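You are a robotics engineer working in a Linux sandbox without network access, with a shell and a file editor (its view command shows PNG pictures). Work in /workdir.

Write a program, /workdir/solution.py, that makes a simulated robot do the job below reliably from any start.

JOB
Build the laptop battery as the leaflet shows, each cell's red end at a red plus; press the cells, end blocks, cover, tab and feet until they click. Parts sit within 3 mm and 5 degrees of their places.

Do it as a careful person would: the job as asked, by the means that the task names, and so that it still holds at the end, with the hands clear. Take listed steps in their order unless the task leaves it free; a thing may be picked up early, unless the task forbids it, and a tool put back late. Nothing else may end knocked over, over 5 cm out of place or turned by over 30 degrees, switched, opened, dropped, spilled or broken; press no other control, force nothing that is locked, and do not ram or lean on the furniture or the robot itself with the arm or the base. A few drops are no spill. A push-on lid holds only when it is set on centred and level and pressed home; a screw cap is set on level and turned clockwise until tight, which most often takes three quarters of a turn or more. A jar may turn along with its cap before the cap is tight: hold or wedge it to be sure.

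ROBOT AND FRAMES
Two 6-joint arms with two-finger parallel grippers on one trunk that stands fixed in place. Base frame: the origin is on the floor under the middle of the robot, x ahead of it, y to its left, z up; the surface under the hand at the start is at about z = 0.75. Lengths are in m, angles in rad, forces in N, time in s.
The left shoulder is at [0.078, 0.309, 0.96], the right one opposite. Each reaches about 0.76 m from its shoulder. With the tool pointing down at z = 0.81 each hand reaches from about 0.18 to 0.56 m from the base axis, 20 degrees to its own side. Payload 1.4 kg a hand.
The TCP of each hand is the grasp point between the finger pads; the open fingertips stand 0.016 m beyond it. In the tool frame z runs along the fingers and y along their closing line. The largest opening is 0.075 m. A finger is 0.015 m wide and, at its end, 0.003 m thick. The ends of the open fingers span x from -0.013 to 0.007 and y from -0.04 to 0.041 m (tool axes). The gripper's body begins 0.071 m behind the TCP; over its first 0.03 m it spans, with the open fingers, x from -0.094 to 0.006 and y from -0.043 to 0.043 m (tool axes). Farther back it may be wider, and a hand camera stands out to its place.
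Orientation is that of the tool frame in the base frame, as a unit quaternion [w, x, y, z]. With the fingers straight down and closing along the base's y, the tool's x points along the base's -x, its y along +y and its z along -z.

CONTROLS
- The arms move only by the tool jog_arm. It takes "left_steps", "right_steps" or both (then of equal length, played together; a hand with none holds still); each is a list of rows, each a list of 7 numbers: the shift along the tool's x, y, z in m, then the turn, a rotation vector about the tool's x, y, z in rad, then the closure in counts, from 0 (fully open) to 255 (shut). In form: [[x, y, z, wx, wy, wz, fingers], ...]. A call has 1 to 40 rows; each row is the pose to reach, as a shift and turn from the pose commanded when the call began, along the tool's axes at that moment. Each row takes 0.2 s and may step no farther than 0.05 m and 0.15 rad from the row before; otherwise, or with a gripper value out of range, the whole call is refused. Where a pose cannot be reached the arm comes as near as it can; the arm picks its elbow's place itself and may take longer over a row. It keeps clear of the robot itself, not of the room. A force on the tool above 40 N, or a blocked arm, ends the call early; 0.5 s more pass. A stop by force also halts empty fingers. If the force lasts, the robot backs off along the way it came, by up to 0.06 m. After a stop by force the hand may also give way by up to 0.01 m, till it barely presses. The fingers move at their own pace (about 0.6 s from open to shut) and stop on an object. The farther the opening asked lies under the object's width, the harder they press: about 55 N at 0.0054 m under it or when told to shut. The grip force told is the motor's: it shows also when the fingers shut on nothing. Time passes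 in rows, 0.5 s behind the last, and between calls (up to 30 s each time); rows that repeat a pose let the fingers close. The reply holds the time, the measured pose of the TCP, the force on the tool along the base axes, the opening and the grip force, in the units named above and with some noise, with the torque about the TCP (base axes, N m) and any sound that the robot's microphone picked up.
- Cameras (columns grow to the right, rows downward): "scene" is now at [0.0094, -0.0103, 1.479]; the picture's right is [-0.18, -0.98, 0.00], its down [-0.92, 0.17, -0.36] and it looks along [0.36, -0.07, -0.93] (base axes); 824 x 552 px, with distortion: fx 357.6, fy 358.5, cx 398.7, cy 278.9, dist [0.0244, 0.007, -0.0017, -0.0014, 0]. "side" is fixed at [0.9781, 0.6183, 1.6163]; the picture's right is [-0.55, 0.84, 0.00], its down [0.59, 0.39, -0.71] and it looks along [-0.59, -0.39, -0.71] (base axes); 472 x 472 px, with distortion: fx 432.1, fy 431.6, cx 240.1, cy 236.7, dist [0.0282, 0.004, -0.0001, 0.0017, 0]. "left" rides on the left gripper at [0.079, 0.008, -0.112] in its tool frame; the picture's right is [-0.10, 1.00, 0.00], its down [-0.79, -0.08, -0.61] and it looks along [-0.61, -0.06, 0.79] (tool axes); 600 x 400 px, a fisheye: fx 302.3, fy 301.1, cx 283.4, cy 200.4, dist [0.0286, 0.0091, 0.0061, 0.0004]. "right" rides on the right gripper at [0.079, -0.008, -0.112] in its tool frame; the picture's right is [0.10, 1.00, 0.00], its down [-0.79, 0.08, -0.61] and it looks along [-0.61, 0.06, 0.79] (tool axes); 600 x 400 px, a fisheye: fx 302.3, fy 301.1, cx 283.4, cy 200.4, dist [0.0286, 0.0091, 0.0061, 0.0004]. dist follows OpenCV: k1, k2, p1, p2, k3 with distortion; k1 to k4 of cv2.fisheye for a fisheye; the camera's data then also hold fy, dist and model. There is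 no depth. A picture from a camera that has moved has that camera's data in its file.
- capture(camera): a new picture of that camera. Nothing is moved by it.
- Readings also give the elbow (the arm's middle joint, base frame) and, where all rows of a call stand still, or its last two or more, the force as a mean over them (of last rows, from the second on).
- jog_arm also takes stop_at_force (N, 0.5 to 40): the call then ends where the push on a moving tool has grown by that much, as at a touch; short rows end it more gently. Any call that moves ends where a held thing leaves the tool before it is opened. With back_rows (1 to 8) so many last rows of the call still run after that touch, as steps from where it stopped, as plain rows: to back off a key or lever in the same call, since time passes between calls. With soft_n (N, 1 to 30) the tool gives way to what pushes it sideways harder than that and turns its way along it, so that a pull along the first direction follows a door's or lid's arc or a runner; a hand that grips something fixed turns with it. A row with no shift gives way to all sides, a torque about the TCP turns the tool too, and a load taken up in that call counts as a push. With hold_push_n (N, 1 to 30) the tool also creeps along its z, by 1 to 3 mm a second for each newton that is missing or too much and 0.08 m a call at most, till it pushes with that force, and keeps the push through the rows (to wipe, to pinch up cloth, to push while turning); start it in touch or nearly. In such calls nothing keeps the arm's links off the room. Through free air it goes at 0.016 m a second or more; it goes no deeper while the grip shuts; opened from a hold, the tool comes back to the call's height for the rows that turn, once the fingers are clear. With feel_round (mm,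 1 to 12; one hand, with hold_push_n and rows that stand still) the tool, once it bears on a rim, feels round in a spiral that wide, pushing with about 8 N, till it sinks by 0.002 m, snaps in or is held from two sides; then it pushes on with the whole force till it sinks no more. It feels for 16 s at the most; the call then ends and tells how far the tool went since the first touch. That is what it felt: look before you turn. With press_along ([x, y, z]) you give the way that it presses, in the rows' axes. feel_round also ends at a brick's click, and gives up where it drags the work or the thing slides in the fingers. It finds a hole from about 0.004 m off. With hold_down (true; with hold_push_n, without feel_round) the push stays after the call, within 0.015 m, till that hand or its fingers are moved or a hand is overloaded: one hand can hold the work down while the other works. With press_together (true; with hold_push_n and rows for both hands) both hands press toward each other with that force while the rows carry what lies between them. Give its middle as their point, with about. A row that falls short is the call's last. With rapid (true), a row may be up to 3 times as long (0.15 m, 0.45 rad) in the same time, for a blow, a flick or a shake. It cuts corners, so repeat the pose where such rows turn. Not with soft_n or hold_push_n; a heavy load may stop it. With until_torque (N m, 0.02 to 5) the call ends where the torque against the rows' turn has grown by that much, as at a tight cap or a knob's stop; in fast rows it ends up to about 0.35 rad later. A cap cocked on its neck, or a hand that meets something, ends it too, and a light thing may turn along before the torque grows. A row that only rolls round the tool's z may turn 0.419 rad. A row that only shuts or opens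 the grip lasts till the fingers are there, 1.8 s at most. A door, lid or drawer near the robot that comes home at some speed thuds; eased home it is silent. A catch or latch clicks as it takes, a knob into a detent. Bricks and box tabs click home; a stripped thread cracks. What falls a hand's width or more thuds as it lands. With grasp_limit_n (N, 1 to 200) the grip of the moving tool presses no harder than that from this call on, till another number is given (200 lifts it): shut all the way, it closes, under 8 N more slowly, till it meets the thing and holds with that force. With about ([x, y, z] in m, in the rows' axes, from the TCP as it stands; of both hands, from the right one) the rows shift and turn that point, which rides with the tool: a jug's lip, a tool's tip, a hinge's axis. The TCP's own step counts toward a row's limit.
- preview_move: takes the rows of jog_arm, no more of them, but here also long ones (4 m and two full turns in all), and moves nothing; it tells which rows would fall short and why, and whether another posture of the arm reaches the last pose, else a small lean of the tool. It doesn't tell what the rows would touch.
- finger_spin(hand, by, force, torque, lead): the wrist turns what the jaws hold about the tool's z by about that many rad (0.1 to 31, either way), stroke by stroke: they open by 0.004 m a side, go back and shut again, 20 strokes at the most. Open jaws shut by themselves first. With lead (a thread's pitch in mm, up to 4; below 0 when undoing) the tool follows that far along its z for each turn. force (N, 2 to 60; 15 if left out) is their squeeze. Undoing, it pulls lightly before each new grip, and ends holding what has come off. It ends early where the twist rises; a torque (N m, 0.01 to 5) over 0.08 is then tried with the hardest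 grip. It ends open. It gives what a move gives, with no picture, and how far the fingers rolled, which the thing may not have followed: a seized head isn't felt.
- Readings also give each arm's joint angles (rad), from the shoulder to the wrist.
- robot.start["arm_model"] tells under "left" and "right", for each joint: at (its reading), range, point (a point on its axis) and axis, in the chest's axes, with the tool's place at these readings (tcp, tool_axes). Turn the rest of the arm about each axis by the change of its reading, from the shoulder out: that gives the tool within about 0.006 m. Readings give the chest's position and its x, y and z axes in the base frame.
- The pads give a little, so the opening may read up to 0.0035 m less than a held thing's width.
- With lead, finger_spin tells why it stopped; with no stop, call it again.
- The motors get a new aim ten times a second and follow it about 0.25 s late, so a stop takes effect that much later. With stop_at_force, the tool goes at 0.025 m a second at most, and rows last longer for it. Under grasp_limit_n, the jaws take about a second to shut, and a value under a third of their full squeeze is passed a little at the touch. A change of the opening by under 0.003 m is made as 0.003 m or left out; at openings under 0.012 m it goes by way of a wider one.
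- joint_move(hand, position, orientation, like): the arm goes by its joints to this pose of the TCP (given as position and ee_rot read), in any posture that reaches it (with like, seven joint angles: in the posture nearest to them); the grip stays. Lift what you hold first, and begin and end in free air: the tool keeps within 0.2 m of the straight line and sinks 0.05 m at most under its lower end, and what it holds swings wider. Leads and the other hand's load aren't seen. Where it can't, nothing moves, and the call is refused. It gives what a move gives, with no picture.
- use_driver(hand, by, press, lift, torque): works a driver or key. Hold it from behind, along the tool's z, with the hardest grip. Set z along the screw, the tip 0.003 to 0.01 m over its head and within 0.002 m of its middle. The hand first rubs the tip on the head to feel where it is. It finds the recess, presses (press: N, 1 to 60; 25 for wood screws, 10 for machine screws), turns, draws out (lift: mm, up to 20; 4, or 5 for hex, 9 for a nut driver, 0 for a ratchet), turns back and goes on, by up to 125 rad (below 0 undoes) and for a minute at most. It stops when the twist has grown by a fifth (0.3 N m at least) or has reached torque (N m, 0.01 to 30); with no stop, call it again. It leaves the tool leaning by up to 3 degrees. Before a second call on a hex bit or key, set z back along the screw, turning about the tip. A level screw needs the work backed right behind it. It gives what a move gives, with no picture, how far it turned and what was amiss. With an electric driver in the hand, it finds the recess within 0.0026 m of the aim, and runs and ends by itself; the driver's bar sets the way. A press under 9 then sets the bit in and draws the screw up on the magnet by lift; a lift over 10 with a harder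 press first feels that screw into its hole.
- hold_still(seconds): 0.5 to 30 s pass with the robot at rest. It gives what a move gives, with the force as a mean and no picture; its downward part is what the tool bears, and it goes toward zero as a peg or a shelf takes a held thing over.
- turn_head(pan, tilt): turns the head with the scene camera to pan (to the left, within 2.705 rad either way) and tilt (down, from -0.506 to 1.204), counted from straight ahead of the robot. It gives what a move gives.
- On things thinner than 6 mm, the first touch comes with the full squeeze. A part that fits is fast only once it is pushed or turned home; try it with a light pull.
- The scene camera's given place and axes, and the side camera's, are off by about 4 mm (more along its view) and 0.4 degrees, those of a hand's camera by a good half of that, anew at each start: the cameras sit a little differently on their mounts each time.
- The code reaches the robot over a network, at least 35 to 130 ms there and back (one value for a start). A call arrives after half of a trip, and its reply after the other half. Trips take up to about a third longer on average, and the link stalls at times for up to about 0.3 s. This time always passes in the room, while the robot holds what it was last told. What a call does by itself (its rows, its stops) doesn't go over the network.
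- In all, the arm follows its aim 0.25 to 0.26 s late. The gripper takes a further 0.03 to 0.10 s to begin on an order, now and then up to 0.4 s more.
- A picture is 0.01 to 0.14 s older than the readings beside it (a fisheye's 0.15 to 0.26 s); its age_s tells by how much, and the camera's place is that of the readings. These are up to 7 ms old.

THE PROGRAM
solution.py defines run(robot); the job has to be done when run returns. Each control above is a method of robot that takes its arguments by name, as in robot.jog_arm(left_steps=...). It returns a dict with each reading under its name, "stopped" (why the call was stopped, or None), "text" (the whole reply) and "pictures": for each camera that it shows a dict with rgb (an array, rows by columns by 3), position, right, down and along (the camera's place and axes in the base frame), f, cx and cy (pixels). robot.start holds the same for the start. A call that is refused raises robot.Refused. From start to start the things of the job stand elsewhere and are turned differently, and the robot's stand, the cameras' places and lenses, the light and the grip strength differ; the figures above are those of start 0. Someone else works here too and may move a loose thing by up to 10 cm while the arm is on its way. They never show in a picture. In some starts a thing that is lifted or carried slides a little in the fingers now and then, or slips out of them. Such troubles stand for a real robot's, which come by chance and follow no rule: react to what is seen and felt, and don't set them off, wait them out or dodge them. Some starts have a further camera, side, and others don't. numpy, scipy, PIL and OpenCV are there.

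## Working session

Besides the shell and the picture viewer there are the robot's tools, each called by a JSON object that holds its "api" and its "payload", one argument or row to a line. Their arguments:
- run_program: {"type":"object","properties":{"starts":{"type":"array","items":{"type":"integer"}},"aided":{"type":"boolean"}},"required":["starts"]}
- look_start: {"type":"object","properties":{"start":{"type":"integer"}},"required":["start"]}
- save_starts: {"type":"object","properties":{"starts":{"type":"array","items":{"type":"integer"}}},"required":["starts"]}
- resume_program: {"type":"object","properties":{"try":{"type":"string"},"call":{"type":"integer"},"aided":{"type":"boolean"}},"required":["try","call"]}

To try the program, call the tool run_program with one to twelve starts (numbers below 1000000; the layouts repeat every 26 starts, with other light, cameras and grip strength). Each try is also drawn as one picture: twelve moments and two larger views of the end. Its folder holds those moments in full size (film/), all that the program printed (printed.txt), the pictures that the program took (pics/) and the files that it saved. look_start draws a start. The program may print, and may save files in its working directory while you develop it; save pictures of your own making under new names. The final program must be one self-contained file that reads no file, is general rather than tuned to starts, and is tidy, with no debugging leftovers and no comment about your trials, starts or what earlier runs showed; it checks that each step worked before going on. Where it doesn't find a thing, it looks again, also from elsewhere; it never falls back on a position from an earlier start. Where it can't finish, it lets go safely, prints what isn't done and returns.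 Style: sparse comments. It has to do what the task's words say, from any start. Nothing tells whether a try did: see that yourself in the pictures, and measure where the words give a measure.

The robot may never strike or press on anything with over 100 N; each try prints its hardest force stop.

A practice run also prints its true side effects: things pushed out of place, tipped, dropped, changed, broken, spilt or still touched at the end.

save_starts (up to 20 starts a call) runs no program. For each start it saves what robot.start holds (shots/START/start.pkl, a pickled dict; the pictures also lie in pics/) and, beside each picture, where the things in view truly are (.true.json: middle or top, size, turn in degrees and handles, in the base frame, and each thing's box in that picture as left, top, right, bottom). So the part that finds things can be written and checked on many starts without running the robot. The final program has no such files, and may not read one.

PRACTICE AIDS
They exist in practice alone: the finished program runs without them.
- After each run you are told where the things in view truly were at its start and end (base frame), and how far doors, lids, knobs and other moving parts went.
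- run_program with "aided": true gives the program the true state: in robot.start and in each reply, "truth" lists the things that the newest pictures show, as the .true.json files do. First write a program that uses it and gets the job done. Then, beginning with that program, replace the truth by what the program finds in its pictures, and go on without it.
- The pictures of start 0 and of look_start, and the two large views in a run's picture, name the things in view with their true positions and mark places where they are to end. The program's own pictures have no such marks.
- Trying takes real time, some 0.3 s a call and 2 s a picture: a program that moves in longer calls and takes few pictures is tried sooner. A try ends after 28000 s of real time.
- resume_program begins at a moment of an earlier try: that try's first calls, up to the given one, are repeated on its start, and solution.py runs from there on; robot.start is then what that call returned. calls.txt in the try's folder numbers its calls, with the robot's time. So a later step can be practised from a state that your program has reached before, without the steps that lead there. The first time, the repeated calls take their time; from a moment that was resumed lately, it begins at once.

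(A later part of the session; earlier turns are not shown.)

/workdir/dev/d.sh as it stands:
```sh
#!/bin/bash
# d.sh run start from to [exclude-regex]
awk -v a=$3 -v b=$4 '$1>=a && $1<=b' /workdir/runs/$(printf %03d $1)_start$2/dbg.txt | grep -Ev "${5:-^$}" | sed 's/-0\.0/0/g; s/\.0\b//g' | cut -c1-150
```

```bash
cd /workdir && cat src/70_plan.py
```

```text
# ---------------------------------------------------------------- planning the grasps

class Seat:
    """A part's place in the battery and how it is eased into it.

    It rests `proud` above its place until it clicks. Each slide is an (x, y) offset from which the
    part is dragged to its place, and the height of its sole meanwhile, just under the rim.
    """

    def __init__(self, name, kind, middle, proud, slides):
        self.name, self.kind, self.T, self.proud, self.slides = name, kind, pose(middle), proud, slides
        self.clicks = kind not in (BOARD, CUTOUT)
        self.most_cant = 27 if kind is CELL else 0 if self.clicks else 12
        self.dip = -5.0 if kind is COVER else 5.0 if kind in (CELL, BOARD) else (2.2, 3.0) if kind in (GAUGE, BLOCK) else 2.2
        self.drag = 4.0 if kind in (GAUGE, BLOCK, CELL) else 3.0
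        self.weight = 3.0 if kind in (GAUGE, BLOCK) else 0.5 if kind is CELL else 1.5 * self.clicks
        self.signs = [(1, -1), (1, 1)] * 2 if kind in (GAUGE, BLOCK) else [(1, 1), (-1, -1), (-1, 1), (1, -1)]
        self.slack = np.array([3, 5] if kind is CELL else [2, 2])
        self.posture = {"lean": 4, "facing": EY} if kind is CELL else {"lean": 10}
        turns = (1, 6, 1.5) if kind is CELL else np.degrees(np.minimum(2.5 / kind.size[[1, 0, 0]], 0.1))
        self.doubt = spread((1.5, 1.5, proud / 2 + 0.7), turns)
        self.ways = [self.T] if kind in (CELL, COVER) else [self.T, self.T @ turned(EZ, np.pi)]


COVER_TOP = COVER_RAISE + COVER_HEIGHT
SEATS = [Seat("gauge", GAUGE, (-115.45, 0, 12.5), 1.5, [((2.5, 0), 12), ((0, 4), 9)]),
         Seat("contact block", BLOCK, (115.45, 0, 12.5), 1.5, [((-2.5, 0), 12), ((0, 4), 9)]),
         *(Seat(f"cell {i + 1}", CELL, (x, y, 12), 7, [((2.2, 0), 12.5)]) for i, (x, y) in enumerate(BAYS)),
         Seat("board", BOARD, (-30, 0, 12), 3, [((3, 1.5), 10.4)]),
         Seat("cutout", CUTOUT, (68, 0, 12), 3, [((2.5, 1.5), 9.9)]),
         Seat("cover", COVER, (0, 0, COVER_TOP - COVER_HEIGHT / 2), 1.5, [((2, 0), 13)]),
         *(Seat(name, kind, (x, y, COVER_TOP + kind.size[2] / 2), 1.4, [(slide, COVER_TOP + 0.9) for slide in ((0, 3), (2.2, 0))])
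           for name, kind, (x, y, _, _) in zip(("left foot", "right foot", "tab"), (FOOT, FOOT, TAB), CLIPS))]

# How far the fingertips stay above a part's underside when they close along its x or y.
TIP_HEIGHTS = {GAUGE: {0: 9.5, 1: 6.5}, BLOCK: {0: 9.5, 1: 6.5}, CELL: {0: 11.5, 1: 5.3}, BOARD: {1: 12}, CUTOUT: {0: 11.5, 1: 12},
               COVER: {1: 4.0}, FOOT: {0: 3.5, 1: 3.5}, TAB: {0: 3.2, 1: 3.2}}
PICK_GAP = 10.0
HAND_SLACK = 0.05 * np.maximum(norm(HAND_POINTS - FINGER_TIP * EZ) - 8, 0)


def hand_clearances(poses, widths, solids, enough=5.0):
    """How close the hand comes to the solids in each pose; its far parts are given more room."""
    if len(poses) > 800:
        return np.concatenate([hand_clearances(poses[i:i + 800], widths[i:i + 800], solids) for i in range(0, len(poses), 800)])
    points = (hand_outline(widths) @ poses[:, :3, :3].transpose(0, 2, 1) + poses[:, None, :3, 3]).reshape(-1, 3)
    order = np.argsort(points[:, 2])
    points, least = points[order], np.full(len(poses), enough)
    for solid in solids:
        low, high = solid.corners.min(0) - 12, solid.corners.max(0) + 12
        x, y, _ = points[:np.searchsorted(points[:, 2], high[2])].T
        near = np.flatnonzero((x > low[0]) & (x < high[0]) & (y > low[1]) & (y < high[1]))
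        trial, point = np.divmod(order[near], len(HAND_POINTS))
        np.minimum.at(least, trial, solid.distance(points[near]) - HAND_SLACK[point])
    return least


class Grasps:
    """Tool poses in a part's frame from which it can be set down turned by `lying`.

    Each also comes canted, one finger lower than the other: a cell does not mind, and a block rocks a little.
    """
    CANTS = np.array([0, -6, 6, -12, 12, -19, 19, -27, 27, -35, 35, -43, 43])

    def __init__(self, kind, lying=np.eye(4), rolling=False, lift=0.0):
        size, found = np.abs(lying[:3, :3]) @ kind.size, []
        heights = TIP_HEIGHTS[kind] if lying[2, 2] > 0.5 else {axis: max(size[2] - 9, 3) for axis in (0, 1) if size[axis] < 60}
        for axis, sign in itertools.product(heights, (1, -1)):
            closing, along, length = sign * np.eye(3)[axis], np.eye(3)[1 - axis], size[1 - axis]
            shifts = np.array([0, -0.5, 0.5, -1, 1]) * (0.4 * length - 12) if length > 50 else [0]
            cants = np.array([turned(EX if kind is CELL else along, cant * DEG) for cant in self.CANTS])
            for lean, shift in itertools.product(np.arange(-72, 73, 4) if rolling else np.arange(-44, 45, 4), shifts):
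                R = pose(turn=closing * lean * DEG)[:3, :3] @ np.c_[np.cross(EZ, closing), closing, -EZ]
                if rolling and abs(lean) > 29:
                    height = max(size[2] / 2 - 5, 3)
                    tips = along * (shift - np.sign(R[:, 2] @ along) * max(3 + 6 * abs(R[:, 0] @ along) - length / 2, 0))
                else:
                    height = min(heights[axis], size[2] - 5.5)
                    tips = along * (shift - R[:, 0] @ along * 6 * np.clip(-lean / 45, -1, 1))
                tips += EZ * (height - size[2] / 2 + 6 * abs(R[2, 0]))
                pivot = pose(EZ * height / 2 * (kind is not CELL))
                cost = 0.6 * (lean / 35) ** 2 + 20 * (shift / length) ** 2 + 0.3 * max(7 + height - size[2], 0)
                found.append((inv(lying) @ pivot @ cants @ inv(pivot) @ pose(tips, R) @ pose(-(FINGER_TIP + lift) * EZ),
                              size[axis], cost + lift ** 2))
        self.kind, self.lying = kind, lying
        self.poses, self.widths, self.costs = (np.array(column) for column in zip(*found))

    def best(self, extra_costs, count):
        """The cheapest grasps once these costs are added."""
        few, costs = copy.copy(self), self.costs + extra_costs
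        few.chosen = np.argsort(costs)[:min(count, np.isfinite(costs).sum())]
        few.poses, few.widths, few.costs = self.poses[few.chosen], self.widths[few.chosen], costs[few.chosen]
        return few

    def only(self, i, extra_cost=0.0):
        return self.best(np.where(np.arange(len(self.costs)) == i, extra_cost, np.inf), 1)

    def rate(self, arm, places, most_cant, gap=PICK_GAP, fixed=(), loose=(), ample=2.5, graze=0.0):
        """For each place of the part and each grasp the least cost, infinite if it is impossible, and the tool's pose."""
        cants = self.CANTS[np.abs(self.CANTS) <= most_cant]
        tools = np.array(places)[:, None, None] @ self.poses[:, :len(cants)]
        above = tools.copy()
        above[..., :3, 3] += 45 * way_out(tools)
        costs = np.maximum(arm.strain_at(tools), arm.strain_at(above)) + (cants / (25 if self.kind is CELL else 11)) ** 2
        for solids, least, ample in ((fixed, -graze, ample), (loose, -4 - graze, 4)):
            possible = np.nonzero(np.isfinite(costs))
            if solids and len(possible[0]):
                room = hand_clearances(tools[possible], self.widths[possible[1]] + gap, solids)
                costs[possible] += np.where(room > least, 0.25 * np.maximum(np.resize(ample, len(self.widths))[possible[1]] - room, 0) ** 2, np.inf)
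        return costs.min(2), np.take_along_axis(tools, costs.argmin(2)[..., None, None, None], 2)[:, :, 0]


class Move:
    """One carry: the tool's poses at both ends and the part's pose in the tool. A final move ends at the seat."""

    def __init__(self, cost, arm, grasp, gap, take, leave, final):
        self.cost, self.arm, self.grasp, self.width, self.gap, self.final = cost, arm, grasp, grasp.widths[0], gap, final
        self.hold, self.take, self.leave = inv(grasp.poses[0, 0]), take, leave


def cheapest(moves):
    return min((move for move in moves if move and np.isfinite(move.cost)), key=lambda move: move.cost, default=None)


def with_up(axis):
    """The turn that lays a part down with one of its sides up."""
    return pose(turn=np.cross(axis, EZ) * np.pi / 2)


class Planner:
    """Finds the best way for a part to its seat: directly, or by way of free spots on the mat."""
    TIGHTNESS = ((0, PICK_GAP), (0, 6), (2, PICK_GAP), (2, 6), (3.5, 8))

    def __init__(self, scene, seat):
        self.arms, self.seat, self.kind, self.loose, self.blocked = scene.arms, seat, seat.kind, scene.loose, scene.blocked
        self.fixed = scene.fixed + [box(both(900), both(900), (-300, TABLE))]
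        self.targets = [scene.battery.T @ raised(T, seat.proud) for T in seat.ways]
        self.at_seat = functools.cache(self.at_seat)

    def at_seat(self, arm, lift):
        grasps = Grasps(self.kind, lift=lift)
        ample = np.where(grasps.widths > 60, 0.5, 6) if self.kind is CELL else 2.5  # fingers beside a cell catch the shell's walls
        return grasps, *grasps.rate(arm, self.targets, self.seat.most_cant, 8 * self.seat.clicks, self.fixed, ample=ample)

    def ease(self, part):
        """Ranks the parts that could fill the seat; one that lies astray on the battery comes first."""
        move = self.direct(part, 0, PICK_GAP)
        return (move.cost if move else 20) + 3 * (part.detours + part.tries // 2) - 100 * np.all(np.abs(part.place[:2]) < (140, 35))

    def takes(self, arm, grasps, part, gap, graze=0.0):
        """What it costs to take the part with each grasp, and the tool's poses."""
        (costs,), (takes,) = grasps.rate(arm, [part.T], 45, gap, self.fixed, self.loose(), graze=graze)
        return costs + sum(2.0 * (np.abs(takes - T)[:, :3, :3].max((1, 2)) < 0.15) for T in part.missed), takes

    def direct(self, part, lift, gap):
        moves = []
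        for arm in self.arms:
            every, seat_costs, leaves = self.at_seat(arm, lift)
            grasps = every.best(seat_costs.min(0), 200)
            if len(grasps.costs) and (self.kind is CELL or part.T[2, 2] > 0.4):
                costs, takes = self.takes(arm, grasps, part, gap)
                costs += grasps.costs + 0.5 * arm.parked
                i = costs.argmin()
                leave = leaves[seat_costs[:, grasps.chosen[i]].argmin(), grasps.chosen[i]]
                moves.append(Move(costs[i], arm, grasps.only(i), gap, takes[i], leave, True))
        return cheapest(moves)

    def spots(self, part, lying):
        """Free poses on the mat and what it costs to go on from them. Cells go best on the rails, where they cannot roll."""
        half = np.abs(lying[:3, :3]) @ self.kind.size / 2
        grid = itertools.product(np.arange(-270, 271, 45), (-115, -55, -10), np.arange(0, 360, 30))
        spots = [(pose((x, y, half[2]), EZ * yaw * DEG) @ lying, 2.0 * (self.kind is CELL)) for x, y, yaw in grid]
        things = self.loose(part) + self.blocked + [solid for solid in self.fixed if solid.corners[:, 2].max() > 1]
        spots = [(T, cost) for T, cost in spots if clearance(apply(T, self.kind.points[::3]), things, 9) >= 9
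                 and np.all(apply(T, 0.6 * self.kind.hull.corners) @ OUTWARD.T < MAT_EDGES - 8)]
        if self.kind is CELL:
            railed = [pose((x, y, half[2]), EZ * yaw) for x, y in RAILS for yaw in (0, np.pi)]
            spots += [(T, 0.0) for T in railed if clearance(apply(T, self.kind.points), self.loose(part), 12) >= 12]
        places, costs = np.array([T for T, _ in spots]).reshape(-1, 4, 4), np.array([cost for _, cost in spots])
        costs = costs + self.onward(places, lying, self.loose(part)) + norm(places[:, :3, 3] - part.place) / 500
        return places, costs + 2.5 + 2 * part.detours

    def onward(self, places, lying, loose):
        upright = lying[2, 2] > 0.5
        least = (14.0 if upright else 28.0) + np.abs(places[:, 0, 3]) / 100
        for arm in self.arms:
            if upright:
                every, seat_costs, _ = self.at_seat(arm, 0)
                grasps = every.best(seat_costs.min(0), 30)
            else:
                every = Grasps(self.kind, rolling=True)
                grasps = every.best(np.where(np.abs(every.poses[:, 0, :3, 2] @ lying[2, :3] + 0.74) < 0.05, 8.0, np.inf), 12)
            least = np.minimum(least, np.min(grasps.rate(arm, places, 0, PICK_GAP, self.fixed, loose)[0] + grasps.costs, 1, initial=np.inf))
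        return least

    def lyings(self, part):
        """How the part may be put down next: it can be rolled by a quarter turn at a time."""
        up = part.T[2, :3]
        if self.kind is CELL or up[2] > 0.6:
            return [np.eye(4)]
        if up[2] < -0.8:
            return [with_up(sign * np.eye(3)[np.argmin(self.kind.size[:2])]) for sign in (1, -1)]
        axis = np.argmax(np.abs(up[:2]))
        return [with_up(np.sign(up[axis]) * np.eye(3)[axis])] + [np.eye(4)] * bool(up[2] > -0.5)

    def detour(self, part, lying, places, place_costs, lift, gap, graze=0.0):
        moves, every = [], Grasps(self.kind, lying, True, lift)
        for arm in self.arms if len(places) else []:
            costs, takes = self.takes(arm, every, part, gap, graze)
            for i in every.best(costs, 30).chosen:
                grasp = every.only(i, costs[i] + 0.5 * arm.parked)
                if not cheapest(moves) or grasp.costs[0] + place_costs.min() < cheapest(moves).cost:
                    cost, leave = self.set_down(arm, grasp, places, place_costs, self.loose(part))
                    moves.append(Move(cost, arm, grasp, gap, takes[i], leave, False))
        return cheapest(moves)

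    def set_down(self, arm, grasp, places, place_costs, loose):
        """The least cost with one grasp, and the tool's pose. The part may be let go on an edge, to fall flat."""
        closing, up = grasp.poses[0, 0, :3, 1], grasp.lying[2, :3]
        length, height = np.abs([np.cross(closing, up), up]) @ self.kind.size
        tilts = np.array([0, -0.17, 0.17, -0.35, 0.35, -0.55, 0.55]) * np.arctan2(length, height) if length < 50 else [0]
        targets = np.concatenate([raised(places @ turned(closing, a), (length * abs(np.sin(a)) - height * (1 - np.cos(a))) / 2
                                         * (self.kind is not CELL)) for a in tilts])
        base = np.concatenate([place_costs + grasp.costs[0] + 8 * a ** 2 for a in tilts])
        lowest = np.min((targets @ grasp.poses[0, 0])[:, 2] @ np.c_[HAND_POINTS, np.ones(len(HAND_POINTS))].T - HAND_SLACK, 1)
        short = np.argsort(np.where(lowest > 0.5, base + grasp.rate(arm, targets, 0)[0][:, 0], np.inf))[:60]
        costs, leaves = grasp.rate(arm, targets[short], 0, PICK_GAP, self.fixed + loose)
        costs = costs[:, 0] + base[short]
        return costs.min(), leaves[costs.argmin(), 0]

    def aside(self, part, move):
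        """The tool's pose at which to get rid of a part that is already in the hand."""
        places, costs = self.spots(part, move.grasp.lying)
        cost, leave = self.set_down(move.arm, move.grasp, places, costs, self.loose()) if len(places) else (np.inf, None)
        return leave if np.isfinite(cost) else move.take

    def move(self, part):
        """The cheapest next move; the fingers open less, reach less deep or graze things only where they have to."""
        best, stations = None, None
        for lift, gap in self.TIGHTNESS:
            best = cheapest([best, self.direct(part, lift, gap)])
            if best and best.cost < 3.2 + 2 * part.detours + lift ** 2:
                break
            stations = stations or [(lying, *self.spots(part, lying)) for lying in self.lyings(part)]
            best = cheapest([best, *(self.detour(part, *station, lift, gap) for station in stations)])
        for graze in (2, 4):
            best = best or cheapest(self.detour(part, *stations[0], lift, 7, graze) for lift in (1, 2.5))
        return best

    def opening(self, part, move):
        """The fingers land a little off, so they open farther wherever that brings them close to nothing."""
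        widths = np.minimum(move.width + move.gap + np.array([0, 3, 6]), OPEN)
        room = hand_clearances(np.array([raised(move.take, 2.5)] * 3), widths, self.fixed + self.loose(part))
        return np.max(widths[room > 4.9], initial=widths[0])
```

```bash
cd /workdir && dev/d.sh 44 100 302 400; echo ...; dev/d.sh 44 100 5000 5030; echo ...; dev/d.sh 44 100 15255 15300
```

```text
302 ===== board 
304 look r 0.77/247 0.60/460 [0.4 -0.7 -0.7 -0.1 -0.1 0] 
304 measure board 0.95 True [-20.9 71.1 -0.1 41.4 -0.1 -0.1] TRUE [-20.6 71.1 0] y0 t38
304 refine board 0.47/349 True [-21.2 71.1 -0.2 41.4 -0.2 -0.3] TRUE [-20.6 71.1 0] y0 t38
306 look r 0.68/165 0.69/827 [-0.5 1.3 1.3 0.3 0.1 0.1] 
306 measure board 0.81 True [-20.7 70.3 0.8 41.4 -1 -0.9] TRUE [-20.6 71.1 0] y0 t38
306 refine board 0.40/320 True [-20.5 69.8 0.7 41.6 -0.7 -0.8] TRUE [-20.6 71.1 0] y0 t38
306 plan right 9.62 True take [0 59.5 20 -156.6 14 5.5] leave [-9.1 -1.9 36.7 -173.8 15.9 1.7] 
309 look r 0.69/22 0.51/675 [-0.7 0.3 0.4 0.1 0.1 0] 
309 refine board 0.46/461 True [-19.8 71 0.7 41.4 -0.6 0] TRUE [-20.6 71.1 0] y0 t38
310 landed [-2.7 -0.1 1 0.2 0.1 0.3] 
312 landed [-1.5 -1 0.6 0 -0.1 0.1] 
313 width 7.60 9.00 10.00 
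314 look r 0.59/54 0.54/688 [-0.1 -0.1 0 0 0.1 -0.1] 
314 hold 0.37/242 [0.4 0.3 0 0 0.4 -0.1] 7.60 
317 TROUBLE the right arm stopped short: stopped in row 1 (right hand): the held thing left the tool; the commanded pose is now the measured one 
321 look r 0.71/311 0.69/948 [0.6 0.5 -0.1 0 -0.1 -0.1] 
321 shell 0.73/365 0.70/1347 [-0.5 -0.4 0.2 0 -0.3 -0.2] 
324 head view 0.51 
324 found cover [-0.9 -98.6 6.6 0 0 0.5] TRUE [0 -97.7 8] y0 t0
324 found board [-10 64.1 5.4 114.1 7.3 164] TRUE [-7.4 64.1 4] y-9 t90
324 found tab [175.4 -155.4 0.6 -18.9 -17.5 138.7] TRUE [176.3 -155.8 1] y-46 t25
324 found foot [373.1 -147 -4.5 0 0 113.5] TRUE [371.5 -148.2 -5] y-67 t0
324 found foot [372.3 -76.3 -4.5 0 0 169.4] TRUE [371.4 -77.4 -5] y170 t0
324 found cutout [237.7 -125 9 0 0 -100.2] TRUE [238.2 -124.8 9] y82 t0
327 look r 0.77/363 0.67/726 [0.2 -0.4 -0.2 -0.1 -0.1 0.1] 
329 look r 0.79/253 0.60/497 [-0.4 -0.5 0.1 -0.1 0 0] 
329 measure board 0.95 True [-7.3 64 4.5 90 0 170.8] TRUE [-7.4 64.1 4] y-9 t90
329 refine board 0.49/666 True [-7.5 63.7 4.2 -89 0 170.6] TRUE [-7.4 64.1 4] y-9 t90
331 look r 0.73/182 0.69/968 [0 0.2 0.4 0.1 0.1 0] 
331 measure board 0.90 True [-7.5 63.9 4.5 90 0 -9.6] TRUE [-7.4 64.1 4] y-9 t90
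331 refine board 0.49/573 True [-7.4 63.6 4.3 89 -0.1 -9.4] TRUE [-7.4 64.1 4] y-9 t90
331 plan right 34.12 False take [1.5 61 19.1 -173.8 35.8 -5.8] leave [175.4 -18 19.3 180 36 -120] 
334 look r 0.51/76 0.59/687 [-0.4 0.2 0.2 0 0 0] 
334 refine board 0.57/325 True [-7.9 64 4.2 89.2 0.2 -8.8] TRUE [-7.4 64.1 4] y-9 t90
335 landed [0.7 0.6 0.8 0.3 0.1 0] 
336 width 17.20 18.00 10.00 
337 look r 0.52/52 0.51/790 [-0.3 0.3 0.2 0 0 0] 
337 hold 0.50/288 [0 0.1 0.1 -0.5 0 -0.3] 17.20 
342 look r 0.86/106 0.54/488 [-0.1 0.4 -0.1 0 0 0.1] 
342 hold 0.55/310 [-0.4 0.1 0 0.1 0.1 0.4] 17.20 
342 hold 0.55/309 [-0.6 0 0.3 0.1 0 0.6] 17.20 
342 hold 0.55/310 [-0.7 -0.1 0.5 -0.3 0 1] 17.20 
343 set down [0.4 -1.9 -0.8 -0.6 -0.2 0.2] 
348 look r 0.79/252 0.69/755 [0.2 0.2 -0.2 0 0 -0.1] 
348 measure board 1.05 True [180.7 -12.7 4.5 90 0 -119.8] TRUE [180.9 -12.4 4] y-120 t90
348 refine board 0.60/500 True [180.6 -12.2 4.4 90.5 -0.3 -119.9] TRUE [180.9 -12.4 4] y-120 t90
350 look r 0.78/203 0.65/315 [-0.2 -0.4 -0.3 0 0 -0.1] 
350 measure board 1.00 True [180.9 -12.3 4.5 90 0 -119.8] TRUE [180.9 -12.4 4] y-120 t90
350 refine board 0.64/490 True [180.5 -12.2 4.3 89.6 0 -120] TRUE [180.9 -12.4 4] y-120 t90
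350 plan right 34.61 False take [180.6 -12.2 18.6 179.6 0 -120] leave [180 -10 18.8 180 0 -120] 
353 look r 0.77/156 0.67/749 [-0.1 -1.1 0 -0.1 0.1 -0.1] 
353 refine board 0.65/426 True [181.1 -12.4 4.2 89.6 0 -120] TRUE [180.9 -12.4 4] y-120 t90
354 landed [0 -0.2 -2.6 -0.3 0 -0.2] 
356 landed [0.1 0.1 0 0.1 0.3 0.1] 
357 width 17.20 18.00 13.00 
358 look r 0.79/148 0.67/781 [0.6 0 0.1 0 -0.1 0.1] 
358 hold 0.63/376 [0 0.4 0.1 0.1 -0.1 -0.7] 17.20 
363 look r 0.87/147 0.66/758 [0.4 0 0.3 0 0 -0.2] 
363 hold 0.61/379 [-0.1 0.1 0.1 0 -0.1 -0.1] 17.20 
363 hold 0.61/374 [-0.1 0.1 0.3 0 -0.2 -0.1] 17.20 
363 hold 0.61/377 [-0.1 0.1 0.3 0.1 -0.2 -0.1] 17.20 
364 set down [0.4 -1.3 -0.2 -0.3 -0.1 0.3] 
370 look r 0.75/260 0.67/743 [0.4 -0.7 -1.3 -0.2 -0.1 0] 
370 measure board 1.03 True [179.9 -12 4.5 90 0 -120.4] TRUE [179.8 -11.5 4] y-120 t90
370 refine board 0.60/487 True [179.8 -11.5 4.5 91.1 -0.3 -120.2] TRUE [179.8 -11.5 4] y-120 t90
372 look r 0.80/201 0.66/321 [-0.2 -0.2 -0.8 0 0 0] 
372 measure board 1.03 True [180.1 -12.1 4.5 90 0 -120.4] TRUE [179.8 -11.5 4] y-120 t90
372 refine board 0.67/494 True [180 -11.6 4.4 89.6 0.2 -120.1] TRUE [179.8 -11.5 4] y-120 t90
372 plan right 36.60 False take [180 -11.7 18.7 179.6 0.2 -120.1] leave [180 -10 18.8 180 0 -120] 
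375 look r 0.84/152 0.67/749 [0.1 -0.1 0.6 0 0 0] 
375 refine board 0.67/427 True [180.5 -11.9 4.3 89.6 0 -120.3] TRUE [179.8 -11.5 4] y-120 t90
376 landed [0.2 -1.1 -0.5 -0.2 0 0] 
377 width 17.20 18.00 16.00 
378 look r 0.80/146 0.67/794 [0.1 0.1 0.2 0 0 -0.1] 
378 hold 0.63/370 [0 0.5 0.1 0.1 -0.1 -0.6] 17.20 
383 look r 0.88/160 0.65/765 [0.8 0 0.1 0 -0.1 0] 
383 hold 0.61/374 [-0.1 0.1 0.1 0 0 0] 17.20 
383 hold 0.61/379 [-0.1 0.1 0.3 0 -0.1 0] 17.20 
383 hold 0.62/375 [-0.1 0.1 0.3 0.1 -0.1 0] 17.20 
384 set down [0.5 0.2 -0.8 0.1 -0.1 0] 
390 look r 0.77/268 0.68/760 [0.3 -0.5 -1.1 -0.1 0 0] 
390 measure board 1.04 True [179.9 -10.2 4.5 90 0 -120.8] TRUE [179.6 -10.5 4] y-121 t90
390 refine board 0.61/496 True [179.7 -9.9 4.4 90.5 -0.3 -120.6] TRUE [179.6 -10.5 4] y-121 t90
392 look r 0.81/193 0.64/310 [-0.4 0.1 -0.2 0.1 0 0] 
392 measure board 1.04 True [180.2 -10 4.5 90 0 -120.5] TRUE [179.6 -10.5 4] y-121 t90
392 refine board 0.68/477 True [179.8 -9.9 4.4 89.5 0.2 -120.7] TRUE [179.6 -10.5 4] y-121 t90
392 plan right 38.60 False take [179.9 -10 18.7 179.5 0.2 -120.7] leave [180 -10 18.8 180 0 -120] 
395 look r 0.88/154 0.67/756 [0.3 0 0.7 0 0 0] 
395 refine board 0.66/425 True [180.2 -10.1 4.2 89.5 -0.1 -120.6] TRUE [179.6 -10.5 4] y-121 t90
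396 landed [0.5 2.2 1.4 0 0.1 -0.4] 
398 landed [1 1.6 0.5 0.3 0 -0.3] 
399 width 17.20 18.00 13.00 
400 look r 0.79/160 0.66/794 [-0.4 0.2 0.3 0.1 0.1 -0.1] 
400 hold 0.63/380 [-0.1 0.4 0.1 0.1 -0.3 -0.7] 17.20 
...
5000 look r 0.83/198 0.65/321 [-0.1 0 -0.1 0 0 0] 
5000 measure board 1.03 True [180 -11.2 4.5 90 0 -120.5] TRUE [179.6 -10.5 4] y-121 t90
5000 refine board 0.64/489 True [179.9 -10.8 4.4 89.9 0.2 -120.7] TRUE [179.6 -10.5 4] y-121 t90
5000 plan right 488.60 False take [179.9 -10.9 18.7 179.9 0.2 -120.7] leave [180 -10 18.8 180 0 -120] 
5003 look r 0.83/145 0.67/766 [0 0.2 0.2 0 0 0] 
5003 refine board 0.67/425 True [180.4 -11 4.3 89.9 0 -120.7] TRUE [179.6 -10.5 4] y-121 t90
5004 landed [0.1 -2.1 -2.3 -0.2 0.2 -0.1] 
5006 landed [0.4 -2.3 -1.6 -0.6 0.1 -0.1] 
5008 landed [1.1 -1.2 -0.6 -0.1 0.1 -0.1] 
5009 width 17.20 18.00 16.00 
5010 look r 0.76/151 0.67/786 [-0.2 -0.3 -0.2 0 0 0] 
5010 hold 0.64/375 [0 0.4 0.1 0.1 -0.1 -0.4] 17.20 
5015 look r 0.88/142 0.66/771 [0.2 0.2 0.2 0 0 0.1] 
5015 hold 0.61/376 [0 0.1 0.1 0 0 -0.1] 17.20 
5015 hold 0.61/373 [-0.1 0.1 0.2 0 -0.1 -0.1] 17.20 
5015 hold 0.61/371 [-0.1 0.1 0.2 0 -0.1 -0.1] 17.20 
5016 set down [-0.4 -0.8 -0.4 -0.1 -0.1 0.2] 
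5022 look r 0.77/239 0.67/760 [0.2 -0.2 -0.6 -0.1 0 -0.1] 
5022 measure board 1.03 True [179 -11.3 4.5 90 0 -120.2] TRUE [178.8 -11.7 4] y-120 t90
5022 refine board 0.61/505 True [178.6 -11.2 4.4 90.6 -0.3 -120.4] TRUE [178.8 -11.7 4] y-120 t90
5024 look r 0.81/201 0.64/339 [-0.5 0.4 0.2 0.1 0 0] 
5024 measure board 1.04 True [178.5 -11.7 4.5 90 0 -120] TRUE [178.8 -11.7 4] y-120 t90
5024 refine board 0.67/483 True [178.6 -11.2 4.4 89.8 0.1 -120.4] TRUE [178.8 -11.7 4] y-120 t90
5024 plan right 490.60 False take [178.6 -11.2 18.7 179.8 0.1 -120.4] leave [180 -10 18.8 180 0 -120] 
5027 look r 0.86/160 0.67/765 [0 0 0.3 0 0 0] 
5027 refine board 0.65/420 True [179.1 -11.4 4.3 89.8 0 -120.4] TRUE [178.8 -11.7 4] y-120 t90
5028 landed [-0.4 -0.5 0.2 0 0.2 -0.1] 
5029 width 17.20 18.00 16.00 
5030 look r 0.76/154 0.66/800 [-0.1 -0.1 0 0 0 0] 
5030 hold 0.64/376 [-0.1 0.4 0.1 0.1 -0.1 -0.7] 17.20 
...
15255 look r 0.80/259 0.65/788 [0.6 0.2 0.2 0 0 -0.1] 
15255 measure board 1.11 True [180.2 -10 4.5 90 0 -120.7] TRUE [179.6 -10.5 4] y-121 t90
15255 refine board 0.59/475 True [180.3 -9.9 4.4 -90.1 -0.2 -121] TRUE [179.6 -10.5 4] y-121 t90
15257 look r 0.83/215 0.65/312 [0.1 0 -0.3 0 0 0.1] 
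15257 measure board 1.06 True [180.1 -10.7 4.5 90 0 -120.9] TRUE [179.6 -10.5 4] y-121 t90
15257 refine board 0.65/445 True [180.1 -9.9 4.4 89.3 0 -121.2] TRUE [179.6 -10.5 4] y-121 t90
15257 plan right 1504.61 False take [180.2 -10 18.7 179.3 0 -121.2] leave [180 -10 18.8 180 0 -120] 
15260 look r 0.88/156 0.67/773 [0.2 0.5 0.7 0.1 0 0] 
15260 refine board 0.64/408 True [180.5 -10.1 4.2 89.4 -0.1 -121.2] TRUE [179.6 -10.5 4] y-121 t90
15261 landed [0.4 -0.1 -0.2 -0.1 0.3 -0.2] 
15262 width 17.20 18.00 10.00 
15263 look r 0.76/148 0.66/803 [-0.4 -0.3 -0.5 -0.1 0 0] 
15263 hold 0.63/370 [-0.1 0.5 0 0.1 -0.1 -0.7] 17.20 
15268 look r 0.82/153 0.67/772 [0.2 -0.8 -0.8 -0.2 0 0.1] 
15268 hold 0.61/375 [-0.1 0.1 0.1 0 -0.1 0] 17.20 
15268 hold 0.61/371 [-0.1 0.1 0.2 0 -0.1 0] 17.20 
15268 hold 0.61/375 [-0.1 0.1 0.2 0.1 -0.1 0] 17.20 
15269 set down [1.6 -1.8 -1.2 -0.3 -0.1 -0.3] 
15273 TROUBLE the right arm did not arrive 
15276 look r 0.75/303 0.65/803 [-0.4 0 0.4 0 0.1 0] 
15276 shell 0.77/245 0.64/1188 [0.6 -0.7 0.6 -0.6 -0.3 -0.1] 
15278 RELOCATE 0.36/990 0.66/985 0.56/387 0.71/431 [-4 -1.3 6.3 -0.1 1.1 -0.3] 
15278 look r 0.73/409 0.65/569 [-4.2 -1.2 6.2 -0.1 1.1 -0.3] 
15278 shell 0.72/521 0.66/836 [-0.7 0.1 -0.1 0 -0.2 -0.1] 
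15281 head view 0.51 
15281 found cover [-1 -98.7 6.6 0 0 0.5] TRUE [0 -97.7 8] y0 t0
15281 found tab [174.9 -162.6 -5 0 0 -48.1] TRUE [175.3 -162.1 -5] y-46 t0
15281 found foot [372.9 -148.3 -4.5 0 0 115.3] TRUE [371.7 -149.2 -5] y-67 t0
15281 found foot [372.3 -77.3 -4.5 0 0 170.1] TRUE [371.6 -78.3 -5] y170 t0
15281 found cutout [237.8 -125.3 9 0 0 -101.2] TRUE [238.2 -124.8 9] y82 t0
15284 look r 0.78/399 0.67/728 [2.7 1.2 -1 0 -0.3 0.4] 
15286 look r 0.62/236 0.68/703 [1.5 -1.2 -2 -0.2 -0.2 0.2] 
15286 measure board 0.97 True [180.5 -7.9 4.5 90 0 59.1] TRUE [180.3 -8.4 4] y-121 t90
15286 refine board 0.61/579 True [180.3 -7.9 4.3 90 0.3 58.8] TRUE [180.3 -8.4 4] y-121 t90
15288 look r 0.80/219 0.65/311 [0.8 -0.4 -1.6 0 -0.2 0] 
15288 measure board 0.97 True [180.2 -8.4 4.5 90 0 -121.3] TRUE [180.3 -8.4 4] y-121 t90
15288 refine board 0.61/437 True [180.2 -7.9 4.4 89.8 -0.1 -121.4] TRUE [180.3 -8.4 4] y-121 t90
15288 plan right 1506.60 False take [180.2 -7.9 18.7 179.8 -0.1 -121.4] leave [180 -10 18.8 180 0 -120] 
15291 look r 0.87/152 0.66/754 [0.3 -0.5 0.3 -0.1 -0.3 0.1] 
15291 refine board 0.67/424 True [180.8 -8.2 4.3 89.9 -0.2 -121.2] TRUE [180.3 -8.4 4] y-121 t90
15292 landed [1.5 -3.6 -2.6 0.2 -0.1 -0.4] 
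15294 landed [1.2 8.2 0.4 1.9 0.1 -0.2] 
15296 landed [1.3 -12.8 -1.7 -1.9 -0.3 0.1] 
15298 landed [-2.8 4.7 1.1 1.2 0 0.4] 
15299 TROUBLE something is in the way of the right hand 
```

```bash
cd /workdir && cat src/80_scene.py
```

```text
# ---------------------------------------------------------------- keeping track of the bench

SWEEP = [(x, y, 0) for x in (340, 220, 90, -40, -180, -300) for y in (50, -120)]
SHELL_HANDLES = np.array([(100 * s, 29.5 * t, 4) for s, t in SIDES] + [(134.2, 0, 4), (-134.2, 0, 4)])
SHELL_NORMALS = np.array([t * EY for _, t in SIDES] + [EX, -EX])


def sliding(shift, turn_deg):
    """The covariance of something that stays flat on its support."""
    return spread((shift, shift, shift / 20), (turn_deg / 20, turn_deg / 20, turn_deg))


def align_widely(view, model, T, others):
    """The fit near the pose, unless one farther off is clearly better."""
    near = far = align(view, model, T, spread(1, 0.4), others)
    for size in (2, 1):
        far = align(view, model, far.T, spread((3, 4, 2), (3, 1, 1.5)) * size ** 2, others)
    return far if far.score > near.score + 0.05 else near


class Scene:
    """What lies where, as the cameras show it. One arm works at a time while the other is parked."""

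    def __init__(self, robot):
        self.robot, self.arms = robot, [Arm(robot, side) for side in ("right", "left")]
        self.table, *fittings = bench_solids()
        self.bench = Body(fittings, np.eye(4), np.zeros((6, 6)))
        self.battery = Body(shell_solids(), np.eye(4), sliding(0.5, 0.2))
        self.wanted, self.parts, self.doubts, self.blocked = [seat.kind for seat in SEATS], [], [], []

    @property
    def fixed(self):
        return [self.table] + CLUTTER + self.bench.solids + self.battery.solids

    @property
    def free_height(self):
        return 14 + max(22, *(solid.corners[:, 2].max() for solid in self.battery.solids + self.loose()))

    def loose(self, but=None):
        return [part.hull for part in self.parts if part is not but]

    def park(self, but=None):
        for arm in self.arms:
            if arm is not but and not arm.parked:
                arm.cruise(arm.ready, self.free_height + 10)
                arm.swing(arm.parking)
                arm.parked = True

    def reach(self, arm, T):
        """Brings the tool to a pose from above."""
        self.park(arm)
        if arm.parked:
            arm.swing(arm.ready)
        arm.parked, rise = False, max(self.free_height - arm.lowest(T), 0)
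        arm.cruise(arm.joints_for(raised(T, rise * (rise > 4))), self.free_height)
        if rise > 4:
            arm.go(T, 10)

    def head_view(self):
        """The head camera's view, placed by the mat and the shell, and the work frame in the base frame."""
        self.park()
        picture = self.robot.capture(camera="scene")["pictures"]["scene"]
        view = View(picture, told_pose(picture))
        frame = find_mat(view)
        view.T = inv(frame) @ view.T
        fit = align(view, self.bench.model + self.battery.solids, np.eye(4), spread(6, (0.4, 0.4, 1.5)), [self.table])
        view.T, frame = inv(fit.T) @ view.T, frame @ fit.T
        view.hide([PLATFORM.moved(inv(frame))], 3)
        note("head view", fit.score, view=view)
        if fit.score < 0.2:
            raise Trouble("the mat is not in sight")
        return view, pose((*frame[:2, 3], MAT_HEIGHT), EZ * np.arctan2(frame[1, 0], frame[0, 0]))

    def get_bearings(self, pan):
        for arm in self.arms:
            arm.swing(arm.parking)
            arm.parked = True
        self.robot.turn_head(pan=pan, tilt=1.05)
        view, frame = self.head_view()
        self.parts = []
        self.adopt(self.chart(view), self.wanted)
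        for arm in self.arms:
            arm.calibration = Calibration(arm.chain, frame)
        for arm in self.arms[::-1]:
            view = self.calibrate(arm)
        self.check_polarity(view)

    def calibrate(self, arm):
        self.park(arm)
        for i, (x, y, z, twist, lean) in enumerate(((170, -70, 85, 0, -10), (170, -50, 70, -55, 0), (110, -30, 65, 40, 10))):
            T, cost = arm.pointing(np.array([x * arm.chain.sign, y, z]), (0, 0, 0), twist * arm.chain.sign, lean)
            if np.isfinite(cost):
                self.reach(arm, T)
                view = self.look(arm, first=i == 0)
        return view

    def check_polarity(self, view):
        """Turns the plan round if the red pluses lie at the other end of the bays."""
        marks = apply(self.battery.T, [[(x + side, y, FLOOR) for x, y in BAYS] for side in (24, -24)])
        rgb, seen = view.sample(view.project(marks))
        plus, minus = np.sum(tone(rgb)[..., 1] * seen.all(0), 1)
        note("polarity", plus, minus, seen.all(0).sum())
        if minus > plus + 1:
            self.battery.T = self.battery.T @ turned(EZ, np.pi)

    def look(self, arm, first=False):
        """A hand camera's view; the bench and the battery in it correct the arm's calibration."""
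        view = arm.picture()
        if first:
            arm.mount = arm.fit_mount(view)
            view.T = arm.tool @ arm.mount
        before = arm.tool  # dbg
        rest = [self.table] + CLUTTER + self.loose() + arm.held_solids
        self.battery.cov = self.battery.cov + sliding(0.15, 0.05)
        arm.relocate(view, self.bench.solids, self.battery.solids, rest)
        fits = []  # dbg
        for body, other in itertools.permutations((self.bench, self.battery)):
            arm.register(view, body, other.solids + rest)
            fits.append(arm.last_fit)  # dbg
        note("look", arm.side[0], *(f"{f.score:.2f}/{f.count}" for f in fits), offset(arm.tool, before), view=view)
        return view

    def aim(self, place, in_tool, twists=(0,), **posture):
        """The arm that best puts a point of its tool on the place, and its pose."""
        options = [(arm, *arm.pointing(place, in_tool, twist, **posture), twist) for arm in self.arms for twist in twists]
        arm, T, cost, _ = min(options, key=lambda option: option[2] + 0.6 * option[0].parked + abs(option[3]) / 150)
        if not np.isfinite(cost):
            raise OutOfReach("a place is out of reach")
        return arm, T

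    def look_at(self, place, in_tool, twists=(0, -50, 50, -90, 90), **posture):
        arm, T = self.aim(np.r_[max(place[0], -275), place[1:]], in_tool, twists, **posture)
        arm.opening = OPEN
        self.reach(arm, raised(T, max(self.free_height - arm.lowest(T), 0)))
        return self.look(arm)

    def forget(self, part, place):
        self.parts.remove(part)
        self.doubts.append((part.kind, place))

    def doubted(self, kind, place):
        return any(kind is other and norm(place[:2] - there[:2]) < 12 for other, there in self.doubts)

    def chart(self, view):
        """The view's chart, without the fixed things that could be mistaken for parts."""
        chart, landmarks = Chart(view), [solid for solid in self.bench.solids if solid.colour == CREAM] + self.battery.solids
        if chart.close:
            chart.explain(landmarks)
        chart.leave_out([LEAFLET] + landmarks * (not chart.close))
        chart.seen = chart.clear
        return chart

    def adopt(self, chart, kinds):
        """Adds such parts as the chart shows; they may displace small pale guesses that no close look has borne out."""
        sure = [part.hull for part in self.parts if part.sure or part.kind in kinds or part.kind not in (FOOT, GAUGE)]
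        for kind, T in find_parts(chart, kinds, sure, self.doubted):
            self.parts.append(Part(kind, T))
            note("found", kind.name, T, truth=kind)

    def survey(self):
        """Lists the parts anew with the head camera, except those that a close look has borne out."""
        chart = self.chart(self.head_view()[0])
        self.parts, missing = [part for part in self.parts if part.sure], list(self.wanted)
        for part in self.parts + [arm.load for arm in self.arms if arm.load]:
            if part.kind in missing:
                missing.remove(part.kind)
        self.adopt(chart, missing)

    def scan(self, place, kind):
        """Looks for one more part of the kind with a hand camera, from high above the place."""
        self.adopt(self.chart(self.look_at(np.array(place), (-10, 0, 120))), [kind])

    def search(self, kind):
        """Looks for a part with the head camera, then with the hand cameras all over the bench."""
        if sum(other is kind for other, _ in self.doubts) < 4:
            self.survey()
        for place in SWEEP:
            if not self.count(kind):
                self.scan(place, kind)
        if not self.count(kind):
            self.doubts = []
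            raise Trouble(f"no {kind.name} is to be seen")

    def count(self, kind):
        return sum(part.kind is kind for part in self.parts)

    def by_battery(self, part):
        return clearance(apply(part.T, part.kind.points) * (1, 1, 0), [cuboid((*2 * SHELL_HALF, 50)).moved(self.battery.T)]) < 8

    def chart_of(self, part, view):
        chart = self.chart(view)
        chart.leave_out([other.hull for other in self.parts if other is not part and (other.sure or norm(other.place - part.place) > 12)])
        return chart

    def measure(self, part, view):
        """Finds how the part lies from this view and the earlier ones, and tells whether there is a trace of it."""
        kind = part.kind
        chart = self.chart_of(part, view)
        part.charts.append(chart)
        fit = locate(kind, part.charts, part.place)
        propped = self.by_battery(part) or len(part.missed) > 1
        if propped:
            heights = relief(self.bench.solids + self.battery.solids + [other.hull for other in self.parts if other.sure and other is not part])
            fit = max((search_propped(kind, part.charts, T, heights) for T in (fit.T, part.T)), key=lambda fit: fit.score)
        note("measure", kind.name, fit.score / fit.count, chart.shows(kind, fit.T), fit.T, truth=kind)
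        part.sure = chart.shows(kind, fit.T) or propped and self.shows(chart, part, fit.T)
        if clearance(fit.T[None, :3, 3], self.battery.solids) < -3 or not (part.sure or fit.score > 0.2 * fit.count):
            return False
        part.T = right_way_up(part, fit.T)
        lengthwise = np.r_[part.T[:3, 0] * kind.size[0] / 50, 0, 0, 0]
        self.refine(part, view, (spread(1.5, 3) if propped else spread((1, 1, 0.3), (1, 1, 2))) + np.outer(lengthwise, lengthwise))
        return True

    def refine(self, part, view, cov):
        """Fits the part's edges near its pose, and tells whether it is there."""
        fit = align(view, part.model, part.T, cov, self.fixed + self.loose(part), 2.0)
        there = fit.score > 0.38 or fit.score > 0.2 and self.shows(self.chart_of(part, view), part, fit.T)
        note("refine", part.kind.name, f"{fit.score:.2f}/{fit.count}", there, fit.T, truth=part.kind)
        if there and plausible(offset(fit.T, part.T), cov):
            part.T = fit.T
        return there

    def shows(self, chart, part, T):
        """Whether the part shows at that pose, so far as nothing hides it."""
        sight = apply(T, part.kind.points) - chart.eye
        return chart.shows(part.kind, T, cast(self.fixed + self.loose(part), chart.eye, unit(sight))[0] > norm(sight) - 3)

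    def inspect(self, part):
        """Measures a part from above, and from the side too unless it lies plainly flat. Forgets it if it is not there."""
        expected = part.place
        for _ in range(2):
            part.charts, place = [], part.place
            there = self.measure(part, self.look_at(place, (35, 0, 60)))
            if norm(part.place - place) < 15:
                break
        if there and (part.T[2, 2] < 0.99 or part.missed or not part.sure or self.by_battery(part)):
            with contextlib.suppress(OutOfReach):
                there = self.measure(part, self.look_at(part.place, (0, 0, 55), (-45, 45)))
        if there and part.sure:
            self.parts = [other for other in self.parts if other.sure or part.hull.distance(other.place[None])[0] > 0]
            return True
        self.forget(part, expected)
        self.adopt(part.charts[0], [part.kind])
        return False

    @property
    def shell_home(self):
        return turned(EZ, np.pi * (self.battery.T[0, 0] < 0))

    def shell_astray(self, view):
        """The shell's pose if it seems to ride on one of its brackets, else None."""
        fittings = [solid for solid in self.bench.model if solid.middle[2] > 0]
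        rest = [self.table, *CLUTTER, *self.loose(), *(solid for solid in self.bench.model if solid not in fittings)]
        bench = align_widely(view, fittings, np.eye(4), self.battery.solids + rest)
        shell = align_widely(view, self.battery.model, self.battery.T, fittings + rest)
        T = inv(bench.T) @ shell.T
        shifts = apply(T, SHELL_HANDLES) - apply(self.shell_home, SHELL_HANDLES)
        note("shell", *(f"{fit.score:.2f}/{fit.count}" for fit in (bench, shell)), T)
        sure = min(bench.score, shell.score) > 0.35 and bench.count > 40 and shell.count > 250
        return T if sure and np.any(np.abs(shifts) > (4, 4, 3.5)) else None
```

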